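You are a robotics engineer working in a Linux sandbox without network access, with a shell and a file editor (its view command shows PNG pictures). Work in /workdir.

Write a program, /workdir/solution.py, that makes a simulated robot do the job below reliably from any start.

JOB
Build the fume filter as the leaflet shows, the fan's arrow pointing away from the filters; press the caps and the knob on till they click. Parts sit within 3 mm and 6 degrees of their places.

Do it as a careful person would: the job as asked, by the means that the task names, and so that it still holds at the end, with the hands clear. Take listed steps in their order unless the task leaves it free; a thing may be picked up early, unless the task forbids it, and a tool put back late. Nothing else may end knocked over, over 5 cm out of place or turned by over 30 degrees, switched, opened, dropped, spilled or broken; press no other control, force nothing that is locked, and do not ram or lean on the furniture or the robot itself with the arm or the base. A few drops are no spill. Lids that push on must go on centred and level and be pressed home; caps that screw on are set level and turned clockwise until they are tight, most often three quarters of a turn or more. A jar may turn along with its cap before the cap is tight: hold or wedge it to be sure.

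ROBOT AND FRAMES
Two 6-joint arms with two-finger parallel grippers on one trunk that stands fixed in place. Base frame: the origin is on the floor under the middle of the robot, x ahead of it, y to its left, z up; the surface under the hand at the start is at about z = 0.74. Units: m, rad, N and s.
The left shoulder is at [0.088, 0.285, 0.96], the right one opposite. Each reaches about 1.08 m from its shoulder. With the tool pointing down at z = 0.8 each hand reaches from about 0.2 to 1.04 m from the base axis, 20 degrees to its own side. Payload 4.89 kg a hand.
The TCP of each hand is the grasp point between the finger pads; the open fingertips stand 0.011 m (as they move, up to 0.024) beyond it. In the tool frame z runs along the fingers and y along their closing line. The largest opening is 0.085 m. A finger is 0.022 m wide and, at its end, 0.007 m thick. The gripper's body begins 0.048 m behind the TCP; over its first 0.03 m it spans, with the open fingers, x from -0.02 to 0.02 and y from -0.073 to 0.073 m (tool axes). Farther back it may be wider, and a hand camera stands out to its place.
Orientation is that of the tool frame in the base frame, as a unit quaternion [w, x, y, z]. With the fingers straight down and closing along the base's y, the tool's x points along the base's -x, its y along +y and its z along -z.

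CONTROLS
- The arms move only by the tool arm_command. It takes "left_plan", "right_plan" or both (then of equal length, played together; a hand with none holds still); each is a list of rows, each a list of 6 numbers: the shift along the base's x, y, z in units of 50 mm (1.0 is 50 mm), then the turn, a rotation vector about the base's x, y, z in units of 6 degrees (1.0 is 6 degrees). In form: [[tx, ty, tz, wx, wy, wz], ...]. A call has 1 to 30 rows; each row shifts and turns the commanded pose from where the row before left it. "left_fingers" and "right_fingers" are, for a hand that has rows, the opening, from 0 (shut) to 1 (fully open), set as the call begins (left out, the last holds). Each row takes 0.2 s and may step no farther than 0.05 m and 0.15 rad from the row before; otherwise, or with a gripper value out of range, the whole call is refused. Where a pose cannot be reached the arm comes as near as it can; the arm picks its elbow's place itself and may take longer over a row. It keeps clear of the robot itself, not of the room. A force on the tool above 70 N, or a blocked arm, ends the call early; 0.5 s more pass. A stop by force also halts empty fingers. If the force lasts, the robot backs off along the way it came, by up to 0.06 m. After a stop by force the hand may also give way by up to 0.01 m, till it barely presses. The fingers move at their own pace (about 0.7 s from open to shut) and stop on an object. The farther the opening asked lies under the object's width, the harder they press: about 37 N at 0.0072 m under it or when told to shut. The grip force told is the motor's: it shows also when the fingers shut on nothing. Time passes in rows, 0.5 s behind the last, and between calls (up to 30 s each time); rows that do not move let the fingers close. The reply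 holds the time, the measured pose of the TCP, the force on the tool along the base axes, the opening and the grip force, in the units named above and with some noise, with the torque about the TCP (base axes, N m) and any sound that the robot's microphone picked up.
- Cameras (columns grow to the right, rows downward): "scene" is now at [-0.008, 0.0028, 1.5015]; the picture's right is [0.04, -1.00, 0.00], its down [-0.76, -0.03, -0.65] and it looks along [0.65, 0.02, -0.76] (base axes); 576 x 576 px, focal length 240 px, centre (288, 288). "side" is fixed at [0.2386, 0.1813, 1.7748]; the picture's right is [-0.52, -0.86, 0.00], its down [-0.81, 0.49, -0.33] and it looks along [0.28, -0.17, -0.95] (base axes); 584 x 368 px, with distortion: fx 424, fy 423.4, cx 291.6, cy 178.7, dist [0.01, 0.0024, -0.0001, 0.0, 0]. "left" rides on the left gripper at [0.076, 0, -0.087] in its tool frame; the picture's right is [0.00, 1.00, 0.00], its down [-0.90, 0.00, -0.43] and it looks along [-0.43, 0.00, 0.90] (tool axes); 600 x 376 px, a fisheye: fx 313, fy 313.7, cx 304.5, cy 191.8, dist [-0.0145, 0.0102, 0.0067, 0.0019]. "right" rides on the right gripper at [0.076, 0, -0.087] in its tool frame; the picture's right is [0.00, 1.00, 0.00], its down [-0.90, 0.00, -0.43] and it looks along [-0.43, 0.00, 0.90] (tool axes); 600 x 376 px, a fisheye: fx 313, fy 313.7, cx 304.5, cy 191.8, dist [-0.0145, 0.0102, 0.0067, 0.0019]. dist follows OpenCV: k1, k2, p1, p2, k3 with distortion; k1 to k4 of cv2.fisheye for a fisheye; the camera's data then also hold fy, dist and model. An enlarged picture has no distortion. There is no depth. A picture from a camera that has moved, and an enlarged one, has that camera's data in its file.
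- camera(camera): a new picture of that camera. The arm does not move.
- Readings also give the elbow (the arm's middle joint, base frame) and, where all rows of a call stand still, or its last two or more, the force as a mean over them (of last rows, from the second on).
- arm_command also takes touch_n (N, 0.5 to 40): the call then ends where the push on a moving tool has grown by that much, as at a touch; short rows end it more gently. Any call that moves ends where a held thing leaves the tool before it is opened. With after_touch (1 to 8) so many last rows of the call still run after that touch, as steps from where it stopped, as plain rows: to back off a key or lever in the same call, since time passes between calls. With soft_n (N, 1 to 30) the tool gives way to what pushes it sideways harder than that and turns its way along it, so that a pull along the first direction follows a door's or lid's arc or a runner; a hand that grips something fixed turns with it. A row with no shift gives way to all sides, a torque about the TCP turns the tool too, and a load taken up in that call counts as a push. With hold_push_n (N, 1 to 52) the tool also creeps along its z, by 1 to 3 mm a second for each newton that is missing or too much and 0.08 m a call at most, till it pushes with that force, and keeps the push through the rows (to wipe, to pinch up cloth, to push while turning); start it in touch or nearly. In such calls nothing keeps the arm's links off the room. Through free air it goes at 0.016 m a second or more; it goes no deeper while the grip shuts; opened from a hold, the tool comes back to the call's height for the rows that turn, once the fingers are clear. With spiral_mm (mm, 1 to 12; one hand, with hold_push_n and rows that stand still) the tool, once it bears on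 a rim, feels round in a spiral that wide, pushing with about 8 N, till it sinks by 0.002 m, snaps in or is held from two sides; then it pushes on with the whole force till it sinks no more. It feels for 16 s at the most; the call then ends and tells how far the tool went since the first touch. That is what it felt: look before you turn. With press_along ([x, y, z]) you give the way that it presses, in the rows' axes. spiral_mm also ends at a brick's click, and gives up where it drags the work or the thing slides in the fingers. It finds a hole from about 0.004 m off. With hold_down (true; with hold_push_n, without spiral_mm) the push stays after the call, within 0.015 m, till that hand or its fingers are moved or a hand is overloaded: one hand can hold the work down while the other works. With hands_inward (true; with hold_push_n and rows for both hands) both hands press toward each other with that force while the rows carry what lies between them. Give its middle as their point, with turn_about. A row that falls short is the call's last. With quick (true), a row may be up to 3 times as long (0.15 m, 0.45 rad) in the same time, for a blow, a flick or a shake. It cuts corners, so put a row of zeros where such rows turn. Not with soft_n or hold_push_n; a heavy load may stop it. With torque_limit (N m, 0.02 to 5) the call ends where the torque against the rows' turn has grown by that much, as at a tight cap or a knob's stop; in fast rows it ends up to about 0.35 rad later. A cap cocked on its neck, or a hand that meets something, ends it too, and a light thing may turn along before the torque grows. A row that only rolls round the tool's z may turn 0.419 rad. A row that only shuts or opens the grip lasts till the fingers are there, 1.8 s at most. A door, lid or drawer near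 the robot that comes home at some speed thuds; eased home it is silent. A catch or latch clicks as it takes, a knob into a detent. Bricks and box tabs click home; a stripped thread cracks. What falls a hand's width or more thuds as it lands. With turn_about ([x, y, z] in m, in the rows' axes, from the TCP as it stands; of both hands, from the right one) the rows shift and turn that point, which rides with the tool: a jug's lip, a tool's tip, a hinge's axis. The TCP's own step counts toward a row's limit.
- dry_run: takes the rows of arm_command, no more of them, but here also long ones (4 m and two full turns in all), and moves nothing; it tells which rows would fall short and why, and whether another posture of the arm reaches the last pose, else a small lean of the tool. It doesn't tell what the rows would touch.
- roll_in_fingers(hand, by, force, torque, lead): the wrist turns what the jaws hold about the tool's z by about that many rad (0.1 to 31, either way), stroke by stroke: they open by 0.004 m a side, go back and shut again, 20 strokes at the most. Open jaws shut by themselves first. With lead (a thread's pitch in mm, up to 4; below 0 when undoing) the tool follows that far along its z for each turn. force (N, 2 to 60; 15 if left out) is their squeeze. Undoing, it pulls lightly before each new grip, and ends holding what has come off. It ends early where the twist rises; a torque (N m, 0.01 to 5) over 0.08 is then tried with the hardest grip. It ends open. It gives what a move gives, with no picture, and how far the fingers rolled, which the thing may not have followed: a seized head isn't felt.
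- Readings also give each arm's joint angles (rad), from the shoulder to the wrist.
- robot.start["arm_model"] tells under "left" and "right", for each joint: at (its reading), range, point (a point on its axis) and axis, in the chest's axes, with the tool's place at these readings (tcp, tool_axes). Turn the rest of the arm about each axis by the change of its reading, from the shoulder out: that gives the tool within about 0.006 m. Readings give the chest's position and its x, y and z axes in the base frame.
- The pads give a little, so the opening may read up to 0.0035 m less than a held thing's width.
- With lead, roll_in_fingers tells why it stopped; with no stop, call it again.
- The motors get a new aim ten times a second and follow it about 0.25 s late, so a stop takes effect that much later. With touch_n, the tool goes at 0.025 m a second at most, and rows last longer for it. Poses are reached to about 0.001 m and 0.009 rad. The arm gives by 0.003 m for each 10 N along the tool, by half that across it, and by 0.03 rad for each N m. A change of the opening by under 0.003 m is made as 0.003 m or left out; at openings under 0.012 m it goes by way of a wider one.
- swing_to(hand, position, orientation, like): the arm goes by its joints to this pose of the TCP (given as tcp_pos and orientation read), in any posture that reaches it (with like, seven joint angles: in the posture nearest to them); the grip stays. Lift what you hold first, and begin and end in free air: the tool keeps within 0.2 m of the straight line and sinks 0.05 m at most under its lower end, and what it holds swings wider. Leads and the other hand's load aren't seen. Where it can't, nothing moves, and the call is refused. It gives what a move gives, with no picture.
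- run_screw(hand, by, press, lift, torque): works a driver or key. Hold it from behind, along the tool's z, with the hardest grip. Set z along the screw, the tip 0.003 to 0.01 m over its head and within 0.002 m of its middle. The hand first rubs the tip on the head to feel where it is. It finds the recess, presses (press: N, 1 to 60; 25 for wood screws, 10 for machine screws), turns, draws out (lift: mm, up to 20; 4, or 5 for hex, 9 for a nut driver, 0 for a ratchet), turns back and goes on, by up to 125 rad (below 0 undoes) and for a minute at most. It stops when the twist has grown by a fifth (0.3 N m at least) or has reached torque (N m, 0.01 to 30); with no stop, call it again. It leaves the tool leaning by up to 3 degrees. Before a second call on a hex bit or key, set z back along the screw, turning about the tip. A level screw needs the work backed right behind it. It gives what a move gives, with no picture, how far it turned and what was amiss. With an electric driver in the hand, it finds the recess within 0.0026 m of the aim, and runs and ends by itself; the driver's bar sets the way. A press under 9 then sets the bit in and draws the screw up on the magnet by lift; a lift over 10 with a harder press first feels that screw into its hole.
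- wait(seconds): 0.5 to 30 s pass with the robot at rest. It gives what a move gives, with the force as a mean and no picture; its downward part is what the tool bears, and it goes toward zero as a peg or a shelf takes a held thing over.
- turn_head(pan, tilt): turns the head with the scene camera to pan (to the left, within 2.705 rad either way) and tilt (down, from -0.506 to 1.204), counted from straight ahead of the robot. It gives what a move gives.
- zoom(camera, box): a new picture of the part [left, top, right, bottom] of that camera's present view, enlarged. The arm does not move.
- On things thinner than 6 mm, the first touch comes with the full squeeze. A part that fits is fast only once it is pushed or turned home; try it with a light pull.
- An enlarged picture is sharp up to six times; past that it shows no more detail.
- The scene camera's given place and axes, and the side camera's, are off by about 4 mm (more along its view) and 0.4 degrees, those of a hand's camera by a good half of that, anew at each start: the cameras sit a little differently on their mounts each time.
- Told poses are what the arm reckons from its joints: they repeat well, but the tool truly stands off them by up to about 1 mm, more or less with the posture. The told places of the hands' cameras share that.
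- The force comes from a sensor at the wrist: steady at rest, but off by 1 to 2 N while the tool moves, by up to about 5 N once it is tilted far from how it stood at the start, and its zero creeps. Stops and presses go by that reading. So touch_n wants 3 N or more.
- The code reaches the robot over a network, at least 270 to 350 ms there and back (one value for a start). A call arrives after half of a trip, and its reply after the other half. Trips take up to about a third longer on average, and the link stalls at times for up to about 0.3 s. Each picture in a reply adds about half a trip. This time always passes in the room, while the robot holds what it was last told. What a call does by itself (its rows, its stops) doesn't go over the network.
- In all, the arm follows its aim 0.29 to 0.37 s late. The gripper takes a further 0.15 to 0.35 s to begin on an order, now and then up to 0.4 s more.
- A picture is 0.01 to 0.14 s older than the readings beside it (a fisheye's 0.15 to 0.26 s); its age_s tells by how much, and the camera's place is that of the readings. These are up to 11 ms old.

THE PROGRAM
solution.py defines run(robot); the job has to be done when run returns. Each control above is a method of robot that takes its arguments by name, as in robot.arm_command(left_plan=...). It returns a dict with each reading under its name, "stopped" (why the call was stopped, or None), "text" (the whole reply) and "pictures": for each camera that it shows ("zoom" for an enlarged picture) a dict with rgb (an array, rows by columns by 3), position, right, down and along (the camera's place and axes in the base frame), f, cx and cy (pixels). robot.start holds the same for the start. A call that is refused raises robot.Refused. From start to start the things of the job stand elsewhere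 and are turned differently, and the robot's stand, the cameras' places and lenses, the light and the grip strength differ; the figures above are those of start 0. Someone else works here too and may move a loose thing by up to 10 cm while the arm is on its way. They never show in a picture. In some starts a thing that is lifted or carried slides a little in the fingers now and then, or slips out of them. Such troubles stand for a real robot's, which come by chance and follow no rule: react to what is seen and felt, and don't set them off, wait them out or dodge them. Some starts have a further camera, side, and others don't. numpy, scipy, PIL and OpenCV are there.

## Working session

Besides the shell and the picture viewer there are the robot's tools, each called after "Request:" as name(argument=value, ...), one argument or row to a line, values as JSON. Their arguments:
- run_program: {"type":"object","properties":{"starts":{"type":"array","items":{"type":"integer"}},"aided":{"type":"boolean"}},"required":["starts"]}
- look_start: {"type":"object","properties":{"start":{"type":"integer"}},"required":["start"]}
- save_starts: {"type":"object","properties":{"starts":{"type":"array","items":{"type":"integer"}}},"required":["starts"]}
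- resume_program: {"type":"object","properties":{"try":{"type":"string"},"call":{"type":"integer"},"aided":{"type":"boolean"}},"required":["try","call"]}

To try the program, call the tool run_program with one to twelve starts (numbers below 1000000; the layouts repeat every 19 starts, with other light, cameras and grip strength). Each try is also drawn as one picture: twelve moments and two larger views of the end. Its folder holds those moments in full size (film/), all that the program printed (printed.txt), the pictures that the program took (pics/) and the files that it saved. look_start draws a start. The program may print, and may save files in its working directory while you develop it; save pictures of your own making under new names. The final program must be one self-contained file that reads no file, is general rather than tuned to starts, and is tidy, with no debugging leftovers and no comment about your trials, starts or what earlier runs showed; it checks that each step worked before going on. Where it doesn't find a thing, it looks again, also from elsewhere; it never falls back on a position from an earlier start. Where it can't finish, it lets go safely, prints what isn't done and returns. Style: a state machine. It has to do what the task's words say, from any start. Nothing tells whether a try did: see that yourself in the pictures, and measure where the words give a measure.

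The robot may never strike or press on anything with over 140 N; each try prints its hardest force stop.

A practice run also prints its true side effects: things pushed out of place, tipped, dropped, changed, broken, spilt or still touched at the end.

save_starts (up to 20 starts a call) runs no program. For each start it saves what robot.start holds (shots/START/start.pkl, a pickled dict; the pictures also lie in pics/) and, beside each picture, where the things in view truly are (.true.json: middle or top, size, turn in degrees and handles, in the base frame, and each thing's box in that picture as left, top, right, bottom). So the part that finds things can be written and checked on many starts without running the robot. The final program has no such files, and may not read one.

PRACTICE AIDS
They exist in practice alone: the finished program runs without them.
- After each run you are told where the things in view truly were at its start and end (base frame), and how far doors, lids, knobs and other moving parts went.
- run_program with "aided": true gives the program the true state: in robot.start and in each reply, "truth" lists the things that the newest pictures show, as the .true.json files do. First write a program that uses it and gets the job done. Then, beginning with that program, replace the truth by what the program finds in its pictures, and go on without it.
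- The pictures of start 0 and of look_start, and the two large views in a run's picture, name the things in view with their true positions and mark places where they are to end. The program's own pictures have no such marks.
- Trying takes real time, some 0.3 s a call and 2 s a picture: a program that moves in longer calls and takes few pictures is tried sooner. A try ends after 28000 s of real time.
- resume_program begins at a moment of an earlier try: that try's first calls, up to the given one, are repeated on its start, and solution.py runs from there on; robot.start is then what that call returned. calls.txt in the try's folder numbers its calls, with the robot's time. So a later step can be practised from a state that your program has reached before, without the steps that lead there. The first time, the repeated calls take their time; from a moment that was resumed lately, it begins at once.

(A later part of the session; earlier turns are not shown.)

```bash
cd /workdir && wc -l dev/src/*.py && awk 'length>120' dev/src/[0-7]*.py | wc -l
```

```text
   146 dev/src/00_geometry.py
   191 dev/src/10_models.py
   228 dev/src/20_vision.py
   365 dev/src/25_search.py
   226 dev/src/30_arm.py
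   325 dev/src/40_plan.py
   633 dev/src/50_task.py
   143 dev/src/90_debug.py
  2257 total
102
```

```bash
cd /workdir && cat dev/build.py && cat dev/src/00_geometry.py dev/src/10_models.py
```

```text
"""build.py [final] [stop=N] [draw=0] [resume=RUNDIR:CALL]"""
import sys,glob,pickle,zlib,base64
o=dict(a.split('=') if '=' in a else (a,1) for a in sys.argv[1:])
s=''.join(open(f).read() for f in sorted(glob.glob('/workdir/dev/src/[0-7]*.py')))
if 'final' not in o:
    res=''
    if 'resume' in o:
        d,n=o['resume'].split(':'); d=glob.glob(f'/workdir/runs/{d}*')[0]
        snap=pickle.load(open(f'{d}/snap{int(n):04d}.pkl','rb')); first=pickle.load(open(sorted(glob.glob(d+'/snap*.pkl'))[0],'rb'))
        snap['arms']=[(a[0],a[1],{k:v for k,v in f[2].items() if k!='rgb'},a[3],a[4]) for a,f in zip(snap['arms'],first['arms'])]
        res=base64.b64encode(zlib.compress(pickle.dumps(snap))).decode()
    s+=f"\nNOPUSH, DROP, STOP_AFTER, DRAW, RESUME = {o.get('nopush',0)}, {o.get('drop',0)}, {o.get('stop',99)}, {o.get('draw',1)}, {res!r}\n"+open('/workdir/dev/src/90_debug.py').read()
compile(s,'solution.py','exec'); open('/workdir/solution.py','w').write(s); print(len(s.splitlines()),'lines')
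"""Builds the fume filter: finds each part with the cameras, carries it to the base and checks that it sits."""
import functools
import itertools
from collections import Counter
from dataclasses import dataclass

import cv2
import numpy as np
from scipy.ndimage import gaussian_filter1d
from scipy.spatial.transform import Rotation

MM = 0.001
TABLE_Z = 0.74
TRAY = 9 * MM
RAIL_TOP = TABLE_Z + TRAY + 13 * MM
X, Y, Z = np.eye(3)
AXES = (Z, -Z, X, -X, Y, -Y)
DOWN = np.diag([-1.0, 1.0, -1.0])


# ---------------------------------------------------------------- geometry

def turn(vector):
    return Rotation.from_rotvec(vector).as_matrix()


def turn_of(R):
    return Rotation.from_matrix(R).as_rotvec()


def pose(p=(0, 0, 0), R=np.eye(3)):
    T = np.eye(4)
    T[:3, :3], T[:3, 3] = R, p
    return T


def inverse(T):
    return pose(-T[:3, :3].T @ T[:3, 3], T[:3, :3].T)


def apply(T, points):
    return np.asarray(points) @ T[:3, :3].T + T[:3, 3]


def shifted(T, d):
    return pose(T[:3, 3] + d, T[:3, :3])


def unit(v):
    return v / np.maximum(np.linalg.norm(v, axis=-1, keepdims=True), 1e-12)


def wrap(angle):
    return (angle + np.pi) % (2 * np.pi) - np.pi


def heading(v):
    return np.arctan2(v[1], v[0])


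def swing(a, b):
    """The shortest turn that takes direction a to direction b, as a rotation vector."""
    axis = np.cross(a, b)
    return unit(axis) * np.arctan2(np.linalg.norm(axis), a @ b)


def upended(up):
    """A turn that points one of the six axes upward."""
    return turn(swing(up, Z) if up[2] > -0.9 else np.pi * X)


def upper_axis(T):
    return max(AXES, key=lambda axis: T[2, :3] @ axis)


def level(v):
    return unit(v * [1, 1, 0])


def nudged(T, step):
    return pose(T[:3, 3] + step[:3], turn(step[3:]) @ T[:3, :3])


def difference(A, B):
    """The shift and the turn that take pose B to pose A."""
    return np.r_[A[:3, 3] - B[:3, 3], turn_of(A[:3, :3] @ B[:3, :3].T)]


def near(A, B, shift, angle):
    off = difference(A, B)
    return np.linalg.norm(off[:3]) < shift and np.linalg.norm(off[3:]) < angle


def box(x0, x1, y0, y1, z0, z1):
    """A box from its limits in mm, as (pose, half sizes)."""
    low, high = np.array([x0, y0, z0]) * MM, np.array([x1, y1, z1]) * MM
    return pose((low + high) / 2), np.abs(high - low) / 2


def placed(T, boxes):
    return [(T @ B, half) for B, half in boxes]


def corners(boxes):
    signs = np.array(list(itertools.product((-1, 1), repeat=3)))
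    return np.vstack([apply(B, signs * half) for B, half in boxes])


def skin(boxes, step):
    """Points spread over the surfaces of the boxes."""
    points = []
    for B, half in boxes:
        grid = np.stack(np.meshgrid(*[np.linspace(-h, h, int(2 * h / step) + 2) for h in half]), -1).reshape(-1, 3)
        points.append(apply(B, grid[(np.abs(grid) > half - 1e-6).any(1)]))
    return np.vstack(points)


def distance(points, boxes, far=0.03):
    """The least distance from the points to the boxes (below 0 inside), up to far."""
    low, high = points.min(0), points.max(0)
    for B, half in boxes:
        extent = np.abs(B[:3, :3]) @ half + far
        if (B[:3, 3] + extent > low).all() and (B[:3, 3] - extent < high).all():
            q = np.abs((points - B[:3, 3]) @ B[:3, :3]) - half
            far = min(far, (np.linalg.norm(np.maximum(q, 0), axis=1) + np.minimum(q.max(1), 0)).min())
    return far


def entry(eye, rays, boxes, grow):
    """After how many of their lengths the rays from the eye enter one of the boxes (made larger by grow)."""
    first = np.full(len(rays), np.inf)
    for B, half in boxes:
        origin = (eye - B[:3, 3]) @ B[:3, :3]
        if (np.abs(origin) < half + grow).all():
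            continue
        local = rays @ B[:3, :3] + 1e-12
        a, b = (-half - grow - origin) / local, (half + grow - origin) / local
        enter, leave = np.minimum(a, b).max(1), np.maximum(a, b).min(1)
        first = np.where((enter < leave) & (leave > 0), np.minimum(first, enter), first)
    return first


def hidden(points, eye, boxes, grow):
    return entry(eye, points - eye, boxes, grow) < 1


# ---------------------------------------------------------------- models of the parts (mm)

# Colours as log(red / green), log(green / blue), their tolerance, and the least and most brightness.
COLOURS = {"wood": (0.14, 0.23, 0.16, 60, 300), "black": (0.0, 0.0, 0.25, -50, 100),
           "white": (-0.02, 0.0, 0.13, 110, 400), "glass": (-0.03, 0.12, 0.25, 40, 300),
           "blue": (-0.4, -0.47, 0.36, 25, 300), "yellow": (0.15, 1.1, 0.55, 50, 300),
           "red": (0.97, -0.08, 0.45, 40, 300), "teal": (-0.85, 0.0, 0.5, 25, 300),
           "orange": (0.64, 0.65, 0.33, 60, 300)}
OWN = -1


# An edge sample is a row: its point, half its length, the normals of the two faces that meet there, the radius
# of the rounding, whether it gets darker (-1) or brighter (1) outward, and the colour on its inner side.

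def edge(point, half, face, other, radius=0, shade=0, colour=None):
    return np.r_[point * MM, half * MM, face, other, radius * MM, shade, list(COLOURS).index(colour) if colour else OWN]


def straight(a, b, face, other, step=8, **looks):
    a, b = np.array(a, float), np.array(b, float)
    count = int(np.linalg.norm(b - a) / step) + 1
    return [edge(a + (b - a) * (i + 0.5) / count, (b - a) / count * 0.4, face, other, **looks) for i in range(count)]


def polygon(points, z, face=Z, **looks):
    """The edges along an anticlockwise line of points in a level face."""
    return [row for a, b in zip(points, points[1:])
            for row in straight((*a, z), (*b, z), face, unit(np.cross([*np.subtract(b, a), 0], Z)), **looks)]


def frame(x0, x1, y0, y1, z, face=Z, radius=0, **looks):
    x0, x1, y0, y1 = x0 + radius, x1 - radius, y0 + radius, y1 - radius
    return polygon([(x0, y0), (x1, y0), (x1, y1), (x0, y1), (x0, y0)], z - radius * face[2], face, radius=radius, **looks)


def uprights(x, y, half, z0, z1, radius):
    """The upright edges of a square bar with rounded corners, which is round where radius is half."""
    return [row for a, b in itertools.product((-X, X), (-Y, Y)) for p in [np.array([x, y, 0]) + (half - radius) * (a + b)]
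            for row in straight(p + z0 * Z, p + z1 * Z, a, b, radius=radius)]


def ring(x, y, z, radius, face=Z, count=8, **looks):
    around = [turn(Z * 2 * np.pi * (i + 0.5) / count) @ X for i in range(count)]
    return [edge(np.array([x, y, z]) + radius * d, np.cross(Z, d) * radius * 1.5 / count, face, d, **looks) for d in around]


def marks(points, face, colour):
    """Spots whose colour tells which way round a part lies."""
    return [np.r_[np.array(point) * MM, face, list(COLOURS).index(colour)] for point in points]


def turned(edges, R):
    edges = np.array(edges)
    edges[:, :12] = (edges[:, :12].reshape(-1, 4, 3) @ R.T).reshape(-1, 12)
    return list(edges)


@dataclass(eq=False)
class Shape:
    """A kind of part about its middle, z up. folds: how often it looks the same in a turn about z (0: round)."""
    name: str
    size: tuple
    colour: str
    boxes: list
    edges: np.ndarray
    folds: int
    reversible: bool = False
    marks: tuple = ()

    def __post_init__(self):
        self.half = np.array(self.size) * MM / 2
        self.edges, self.marks = np.array(self.edges), np.reshape(self.marks, (-1, 7))
        self.edges[self.edges[:, 14] == OWN, 14] = list(COLOURS).index(self.colour)


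RODS = [(x, y) for x in (-100, 100) for y in (-50, 50)]
PLATE, POST_TOP, LID_TOP, ROD_TOP = 12, 94, 100, 108.2
SHAFT, COLLAR_TOP, SHAFT_TOP = (74, -92), 22, 31.5
RIBS = box(-80, 80, -46, 46, 0, 19)
OVER_BASE = [box(-118, 118, -68, 68, 0, 300), box(-10, 100, -112, -68, 0, 300)]


def base_shape():
    edges = frame(-118, 118, -68, 68, PLATE, Z, 1.5) + frame(-118, 118, -68, 68, 0, -Z, 1.5)
    edges = [row for row in edges if not (row[1] < -60 * MM and -14 * MM < row[0] < 104 * MM)]
    edges += [row for row in frame(-10, 100, -112, -68, 20, Z, 1.5) if row[1] < -72 * MM]
    edges += frame(-5, 95, -108, -72, 20.3, shade=-1, colour="white")
    edges += ring(*SHAFT, SHAFT_TOP, 2.4) + ring(*SHAFT, COLLAR_TOP, 6, colour="white")
    boxes = [box(-117, 117, -67, 67, 0, PLATE - 1), box(-9, 99, -111, -69, 0, 19), RIBS,
             box(SHAFT[0] - 2, SHAFT[0] + 2, SHAFT[1] - 2, SHAFT[1] + 2, 20, SHAFT_TOP - 1)]
    for x, y in RODS:
        edges += uprights(x, y, 2.45, 30, 106, 2.45) + ring(x, y, ROD_TOP, 1.5)
        boxes.append(box(x - 1.8, x + 1.8, y - 1.8, y + 1.8, PLATE, ROD_TOP - 1))
    for x, s in itertools.product((-58.5, -20.5, 11.5, 43.5), (-1, 1)):
        edges += straight((x + 6 * s, -36, 20), (x + 6 * s, 36, 20), Z, s * X, 12, shade=-1)
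    return Shape("base", (236, 136, 0), "black", boxes, edges, 1)


def leaflet_shape():
    """Known by the line where it stands on the table; it leans back from there and faces the robot within 30 degrees."""
    edges = polygon([(0, 210), (0, -210)], 0) + polygon([(0, -210), (0, 210)], 0, colour="wood")
    boxes = [box(z * 0.55 - 20, 320 - z * 0.55, -220, 220, z - 30, z) for z in range(30, 271, 30)]
    return Shape("leaflet", (30, 420, 0), "white", boxes, edges, 6)


def post_shape():
    side = polygon([(5.1, -2.8), (5.1, 2.8)], 41, step=3)
    for z, face in ((41, Z), (-41, -Z)):
        for line in ([(10, -8.7), (10, -3.5)], [(10, 3.5), (10, 8.7)], [(8.3, 3.1), (9.8, 3.1)], [(9.8, -3.1), (8.3, -3.1)],
                     [(5.6, 3.6), (7.2, 5.1)], [(7.2, -5.1), (5.6, -3.6)]):
            side += polygon(line, z, face, step=3)
    side += polygon([(5.1, -2.8), (5.1, 2.8)], -41, -Z, step=3)
    for s in (-1, 1):
        side += straight((10, 3.1 * s, -41), (10, 3.1 * s, 41), X, -s * Y, 14)
    edges = [row for k in range(4) for row in turned(side, turn(k * np.pi / 2 * Z))] + uprights(0, 0, 10, -41, 41, 1.2)
    edges += ring(0, 0, 41, 2.85, shade=1, colour="black") + ring(0, 0, -41, 2.85, -Z, shade=1, colour="black")
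    return Shape("post", (20, 20, 82), "white", [box(-9.7, 9.7, -9.7, 9.7, -41, 41)], edges, 4, True)


def slab_shape(name, size, colour, cut=0, drawing=(), spots=()):
    """A cassette or panel, thin along x; cut is how far its corners are cut off."""
    x, y, z = np.array(size) / 2
    edges = list(drawing)
    for s, t in itertools.product((-1, 1), repeat=2):
        edges += straight((s * x, cut - y, t * z), (s * x, y - cut, t * z), t * Z, s * X)
        edges += straight((s * x, t * y, cut - z), (s * x, t * y, z - cut), t * Y, s * X)
        edges += straight((-x, s * (y - cut), t * z), (x, s * (y - cut), t * z), t * Z, unit(s * Y + t * Z * (cut > 0)), 2.4)
        if cut:
            edges += straight((-x, s * y, t * (z - cut)), (x, s * y, t * (z - cut)), s * Y, unit(s * Y + t * Z), 2.4)
    boxes = [box(-x, x, cut - y, y - cut, -z, z)] + [box(-x, x, -y, y, cut - z, z - cut)] * (cut > 0)
    return Shape(name, size, colour, boxes, edges, 1 if drawing else 2, not drawing, spots)


def lid_shape():
    edges = frame(-112, 112, -62, 62, -8) + frame(-112, 112, -62, 62, -14, -Z)
    edges += frame(-38, 38, -7, 7, 13.5, Z, 0.7, colour="black", step=4)
    edges += [row for x, y in RODS for row in ring(x, y, -8, 3.4, colour="black")]
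    return Shape("lid", (224, 124, 28), "teal", [box(-112, 112, -62, 62, -14, -8), box(-37.5, 37.5, -6.5, 6.5, -8, 13)], edges, 2)


def button_shape(name, radius, height, colour):
    """A knurled cap or knob with a bevelled top and a bore from below."""
    h, inner = height / 2, radius * 0.68
    edges = ring(0, 0, h, radius - 1.35, count=16) + ring(0, 0, h - 1.6, radius - 0.15, count=24)
    edges += ring(0, 0, -h, radius - 0.15, -Z, 24) + uprights(0, 0, radius - 0.1, -h, h - 1.6, radius - 0.1)
    boxes = [B for a in (0, np.pi / 4) for B in placed(pose(R=turn(a * Z)), [box(-inner, inner, -inner, inner, -h, h)])]
    return Shape(name, (2 * radius, 2 * radius, height), colour, boxes, edges, 0)


ARROW = polygon([(-10, -5), (0, -5), (0, -13), (11, 0), (0, 13), (0, 5), (-10, 5), (-10, -5)], 40.2,
                step=4, shade=-1, colour="white")
ARROW_SPOTS = (marks([(-3, 0, 40), (2.3, 7, 40), (2.3, -7, 40)], Z, "white") + marks([(-2.3, 8, 40), (-2.3, -8, 40)], Z, "red")
               + marks([(0, 0, -40)], -Z, "red") + marks([(0, 43, 0)], Y, "red") + marks([(0, -43, 0)], -Y, "red"))
BASE, LEAFLET, POST, LID = base_shape(), leaflet_shape(), post_shape(), lid_shape()
BOARD = Shape("tray", (320, 270, 9), "wood", [box(-160, 160, -135, 135, -4.5, 4.5)], frame(-159.8, 159.8, -134.8, 134.8, 4.5), 2)
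SCREEN = slab_shape("dust screen", (10, 86, 80), "blue")
PLEATED = slab_shape("pleated filter", (22, 86, 80), "white")
CARBON = slab_shape("carbon cassette", (16, 86, 80), "yellow")
FAN = slab_shape("fan", (25, 86, 80), "red", drawing=ARROW, spots=ARROW_SPOTS)
GRILLE = slab_shape("end grille", (5, 88, 81), "teal", 2)
WINDOW = slab_shape("side window", (5, 188, 81), "glass", 2)
CAP = button_shape("cap", 8, 14, "orange")
KNOB = button_shape("knob", 10.9, 17, "white")


def place(x, y, z, across=False):
    return pose(np.array([x, y, z]) * MM, turn(across * np.pi / 2 * Z))


def assembly(parts):
    """The base with the parts on it as one shape; of those only the posts and the lid sit firmly enough to measure by."""
    edges, boxes = list(BASE.edges), list(BASE.boxes)
    for shape, T in parts:
        if shape in (POST, LID):
            edges += [np.r_[row[:3] + T[:3, 3], row[3:]] for row in turned(shape.edges, T[:3, :3])]
        if shape is not WINDOW:
            boxes += placed(T, shape.boxes)
    return Shape("assembly", BASE.size, BASE.colour, boxes, edges, 1)


# The leaflet's steps: each part and where its middle belongs on the base.
STEPS = ([(POST, place(x, y, PLATE + 41)) for x, y in RODS]
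         + [(shape, place(x, 0, PLATE + 40))
            for shape, x in ((SCREEN, -71.5), (PLEATED, -39.5), (CARBON, -4.5), (CARBON, 27.5), (FAN, 64))]
         + [(GRILLE, place(x, 0, PLATE + 40.5)) for x in (-100, 100)]
         + [(WINDOW, place(0, y, PLATE + 40.5, across=True)) for y in (-50, 50)]
         + [(LID, place(0, 0, POST_TOP + 14))]
         + [(CAP, place(x, y, LID_TOP + 7)) for x, y in RODS]
         + [(KNOB, place(*SHAFT, COLLAR_TOP + 8.5))])
```

```bash
cd /workdir && cp -r dev/src dev/src_035 && cat dev/src/20_vision.py
```

```text
# ---------------------------------------------------------------- pictures

class Camera:
    """What has been learnt about a camera: the correction of its mounting and the gains of its colours."""
    correction, gain = np.eye(4), np.ones(3)


def camera_pose(data):
    u, _, v = np.linalg.svd(np.array([data["right"], data["down"], data["along"]]).T)
    return pose(data["position"], u @ v)


def square_around(pixels, width, height):
    """A square zoom box around the pixels, inside the picture."""
    pixels = np.clip(pixels, 0, [width, height])
    low, high = pixels.min(0), pixels.max(0)
    side = int(np.clip((high - low).max() + 10, 60, height))
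    left, top = np.clip((low + high - side) / 2, 0, [width - side, height - side]).astype(int).tolist()
    return [left, top, left + side, top + side]


def chroma(rgb):
    log = np.log(rgb + 10)
    return log[..., 0] - log[..., 1], log[..., 1] - log[..., 2]


def greenness(rgb):
    u, v = chroma(rgb)
    return 0.7 * v - u


def unlike_glass(rgb):
    """How far colours are from the pale blue-green with which a window veils what is behind it."""
    u, v = chroma(rgb)
    return np.sqrt((u + 0.12) ** 2 + (v + 0.03) ** 2 + (0.15 * np.log((rgb.max(-1) + 10) / 180)) ** 2)


class Picture:
    """An enlarged (pinhole) picture, its camera, and the boxes of the gripper that stands in it."""

    def __init__(self, data, camera, blockers):
        rgb = (data["rgb"] * camera.gain).astype(np.float32)
        self.rgb = np.where(data["rgb"] > 253, rgb.max(-1, keepdims=True), rgb)
        self.told, self.camera, self.blockers = camera_pose(data), camera, blockers
        self.f, self.centre = data["f"], np.array([data["cx"], data["cy"]]) - 0.5
        small = cv2.resize(self.rgb, (60, 60), interpolation=cv2.INTER_AREA)
        wood = small[self.likeness(small, "wood") > 0.3]
        self.green = np.percentile(greenness(wood), 40) if len(wood) > 100 else 0.02

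    @property
    def pose(self):
        return self.told @ self.camera.correction

    def project(self, points):
        local = apply(inverse(self.pose), points)
        return self.f * local[..., :2] / np.maximum(local[..., 2:], 1e-3) + self.centre

    def holds(self, pixels, border=3):
        return ((pixels > border) & (pixels < np.array(self.rgb.shape[1::-1]) - 1 - border)).all(-1)

    def shows(self, points, others=()):
        seen = self.holds(self.project(points), 8)
        seen[seen] = ~hidden(points[seen], self.pose[:3, 3], self.blockers + list(others), 1 * MM)
        return seen

    def sample(self, pixels):
        return cv2.remap(self.rgb, pixels.astype(np.float32), None, cv2.INTER_LINEAR, borderMode=cv2.BORDER_REPLICATE)

    def likeness(self, rgb, colour):
        """From 0 to 1, how well pixels have a colour. Glass is known by being greener than the wood."""
        u0, v0, tolerance, darkest, brightest = COLOURS[colour]
        (u, v), level = chroma(rgb), np.maximum(np.maximum(rgb[..., 0], rgb[..., 1]), rgb[..., 2])
        off = ((u - u0) ** 2 + (v - v0) ** 2) / tolerance ** 2
        like = np.clip(np.minimum(level - darkest, brightest - level) / 30 + 0.5, 0, 1) / (1 + off * off)
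        return like * np.clip((greenness(rgb) - self.green - 0.015) / 0.045, 0, 1) if colour == "glass" else like

    def matches(self, rgb, colours):
        """The likeness of each row of pixels to its own colour, given by number."""
        like = np.zeros(rgb.shape[:-1])
        for i in np.unique(colours):
            like[colours == i] = self.likeness(rgb[colours == i], list(COLOURS)[int(i)])
        return like

    def flattened(self, origin, step, size, others):
        """The picture laid on a level grid that begins at origin, and where on the grid it has a free view."""
        C, side = self.pose, len(self.rgb)
        K = np.array([[self.f, 0, self.centre[0]], [0, self.f, self.centre[1]], [0, 0, 1]])
        H = K @ C[:3, :3].T @ np.c_[step * X, step * Y, origin - C[:3, 3]]
        grid = np.mgrid[3:side:6, 3:side:6][::-1].reshape(2, -1).T
        rays = unit(np.c_[grid, np.ones(len(grid))] @ np.linalg.inv(K).T @ C[:3, :3].T)
        points = C[:3, 3] + rays * (origin[2] - C[2, 3]) / np.minimum(rays[:, 2:], -0.1)
        free = ~hidden(points, C[:3, 3], self.blockers + list(others), 0) & (rays[:, 2] < -0.35)
        free = cv2.resize(free.reshape(side // 6, -1).astype(np.float32), (side, side))
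        rgb, free = (cv2.warpPerspective(layer, H, size, flags=cv2.INTER_LINEAR | cv2.WARP_INVERSE_MAP)
                     for layer in (self.rgb, free))
        return rgb, cv2.erode(free, np.ones((3, 3))) > 0.9


def outline(shape, T, picture, others=()):
    """The edges of a shape that the picture should show: points, half lengths, outward directions, which are rims."""
    R, eye, edges = T[:3, :3], picture.pose[:3, 3], shape.edges
    points, along, face, other = apply(T, edges[:, :3]), edges[:, 3:6] @ R.T, edges[:, 6:9] @ R.T, edges[:, 9:12] @ R.T
    ray = unit(points - eye)
    a, b = -(face * ray).sum(1), -(other * ray).sum(1)
    out = unit(np.cross(along, ray))
    out *= np.where((out * (other - 0.01 * face)).sum(1) < 0, -1, 1)[:, None]
    points, marked = points + edges[:, 12:13] * out, edges[:, 13] != 0
    keep = np.where(marked, a > 0.1, (a * b < 0) | (edges[:, 12] == 0) & (np.minimum(a, b) > 0.12))
    keep &= np.abs((unit(along) * ray).sum(1)) < 0.985
    keep[keep] = picture.shows(points[keep], others)
    keep[keep] = ~hidden(points[keep], eye, placed(T, shape.boxes), -0.3 * MM)
    return points[keep], along[keep], out[keep], ((a * b < 0) & ~marked)[keep], keep


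CHANNELS = np.array([[0.33, 0.34, 0.33], [0.8, -0.8, 0], [0.5, 0.5, -1.0]], np.float32).T


def probe(shape, T, picture, others, doubt):
    """Cuts across a shape's expected edges as far as its pose is in doubt.

    For each cut: how a step of the pose and of the camera moves it, the offsets (px) and weights
    of the clearest edges found on it, and the picture's scale there.
    """
    points, along, out, rim, keep = outline(shape, T, picture, others)
    if not len(points):
        return np.zeros((0, 12)), np.zeros((0, 6)), np.zeros((0, 6)), np.zeros(0)
    pixels, C = picture.project(points), picture.pose
    tangent = picture.project(points + along) - pixels
    normal = unit(tangent)[:, ::-1] * [1, -1]
    normal *= np.sign(((picture.project(points + MM * out) - pixels) * normal).sum(1))[:, None]
    local = apply(inverse(C), points)
    scale = picture.f / local[:, 2]
    pull = np.c_[normal, -(normal * local[:, :2]).sum(1) / local[:, 2]] * scale[:, None]
    J = np.c_[pull @ C[:3, :3].T, np.cross(points - T[:3, 3], pull @ C[:3, :3].T), -pull, -np.cross(local, pull)]
    half = int(min(2.5 * np.linalg.norm(J[:, :6] @ doubt, axis=1).max(), 90)) + 7
    cut = pixels[:, None] + np.arange(-half, half + 1)[:, None] * normal[:, None]
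    rgb = sum(picture.sample(cut + s * tangent[:, None]) for s in np.linspace(-1, 1, 5)) / 5
    light = (rgb / 255) ** 2.2
    slope = gaussian_filter1d(light @ CHANNELS, 1.2, axis=1, order=1)
    strength = np.linalg.norm(slope, axis=2)
    a, b, c = strength[:, :-2], strength[:, 1:-1], strength[:, 2:]
    contrast = strength / (gaussian_filter1d(light.mean(2), 2.0, axis=1) + 0.01) ** 0.8
    contrast *= (slope[..., 0] * shape.edges[keep, 13:14] >= 0) * picture.holds(cut)
    contrast = contrast[:, 1:-1] * (b > a) * (b >= c)
    like = np.pad(picture.matches(gaussian_filter1d(rgb, 1.0, axis=1), shape.edges[keep, 14]), ((0, 0), (3, 3)), "edge")
    leaving = 0.2 + np.maximum(like[:, :-8] - like[:, 8:], 0) * rim[:, None]
    offsets = np.arange(1 - half, half) + np.clip(0.5 * (a - c) / np.minimum(a - 2 * b + c, -1e-9), -0.5, 0.5)
    merit = contrast ** 0.3 * leaving ** 0.6
    best = np.argsort(-merit / (1 + 0.3 * np.abs(offsets) / half), axis=1)[:, :6]
    weights = (1 - 1 / (1 + (contrast / 0.025) ** 2)) * merit / (merit.max(1, keepdims=True) + 1e-9)
    return J, np.take_along_axis(offsets, best, 1), np.take_along_axis(weights, best, 1), scale


def joined(cuts):
    return [np.concatenate(column) for column in zip(*cuts)]


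def search(cuts, doubt):
    """The step within the doubt that puts the most cuts on edges, found by narrowing random draws."""
    J, offsets, weights, _ = (column[::len(cuts[0]) // 500 + 1] for column in cuts)
    J, rng, grid = J[:, :6] @ doubt, np.random.default_rng(0), np.arange(-100, 100.1, 0.5)
    draws = rng.normal(size=(2500, 6)) * 1.2
    for shrink in (0.35, 0.2, 0.12, 0.07, 0.04):
        width = np.hypot(0.8, shrink * np.linalg.norm(J, axis=1))[:, None, None]
        table = (weights[..., None] / (1 + ((grid - offsets[..., None]) / width) ** 2) ** 2).max(1)
        places = np.clip(2 * draws @ J.T + 200.5, 0, 400).astype(int)
        score = table[np.arange(len(J)), places].mean(1) - 0.003 * (draws ** 2).sum(1)
        best = draws[np.argsort(-score)[:40]]
        draws = np.vstack([best, np.repeat(best, 25, axis=0) + rng.normal(size=(1000, 6)) * shrink])
    return doubt @ best[0]


def solve(cuts, expected, width, stiffness, gone):
    """Robust least squares for the step that puts the cuts on their edges; gives it and how well each cut agrees."""
    J, offsets, weights, scale = cuts
    J, rows = J[:, :len(gone)], np.arange(len(J))
    for _ in range(4):
        agree = weights / (1 + ((offsets - expected[:, None]) / np.hypot(1.2, width * scale)[:, None]) ** 2) ** 2
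        best = agree.argmax(1)
        w = agree[rows, best] / np.hypot(0.8, 0.3 * MM * scale) ** 2
        step = np.linalg.solve(J.T @ (J * w[:, None]) + stiffness, J.T @ (w * offsets[rows, best]) - stiffness @ gone)
        expected = J @ step
    return step, agree[rows, best]


def fit(shape, start, pictures, spread, others=(), axes=np.eye(3)):
    """Moves a shape till its edges lie on those of the pictures; gives its pose and the share of edges borne out.

    spread tells how far the start may be off: three shifts in mm and three turns in degrees, along the axes.
    """
    doubt = np.kron(np.eye(2), axes) * np.r_[np.array(spread[:3]) * MM, np.radians(spread[3:])]
    stiffness, T = np.linalg.inv(doubt @ doubt.T), start
    for share, width in ((1, None), (0.3, None), (0.1, 0.8), (0.05, 0.5), (0.02, 0.4)):
        cuts = joined([probe(shape, T, picture, others, doubt * share) for picture in pictures])
        if len(cuts[0]) < 6:
            return start, 0.0
        if width is None:
            T = nudged(T, search(cuts, doubt * share))
        else:
            step, agree = solve(cuts, np.zeros(len(cuts[0])), width * MM, stiffness, difference(T, start))
            T = nudged(T, step)
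    return T, float(agree.mean())


def balance(camera, pictures, T):
    """Takes out the camera's colour cast, and some of its exposure, by the black base at T."""
    points = apply(T, [(x * MM, y * MM, PLATE * MM) for x in range(-88, 89, 8) for y in range(-60, 61, 8)])
    rgb = np.median(np.vstack([picture.sample(picture.project(points)[None])[0][picture.shows(points)] for picture in pictures]), 0)
    camera.gain = camera.gain * np.clip(rgb[1], 54, 72) * np.array([0.985, 1, 1.03]) / rgb


def calibrate(camera, pictures, T, doubt):
    """Fits the camera's mounting together with the base's pose, which is known within doubt (mm, degrees)."""
    seen = [fit(BASE, T, [picture], (5, 5, 3, 0.3, 0.3, 1.5)) for picture in pictures]
    sigma = np.r_[np.array(doubt[:3]) * MM, np.radians(doubt[3:]), [3 * MM] * 3, [0.006] * 3]
    kept = [(picture, own) for picture, (own, support) in zip(pictures, seen) if support > 0.3]
    for width in (1.0, 0.6, 0.4, 0.4) if kept else ():
        cuts = [probe(BASE, own, picture, (), np.zeros((6, 6))) for picture, own in kept]
        ahead = np.concatenate([cut[0][:, :6] @ difference(own, T) for cut, (_, own) in zip(cuts, kept)])
        cuts = joined(cuts)
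        cuts[1] += ahead[:, None]
        gone = np.r_[np.zeros(6), difference(camera.correction, np.eye(4))]
        step, _ = solve(cuts, ahead, width * MM, np.diag(sigma ** -2.0), gone)
        T, camera.correction = nudged(T, step[:6]), camera.correction @ nudged(np.eye(4), step[6:])
        kept = [(picture, T) for picture, _ in kept]
    return T, len(kept)
```

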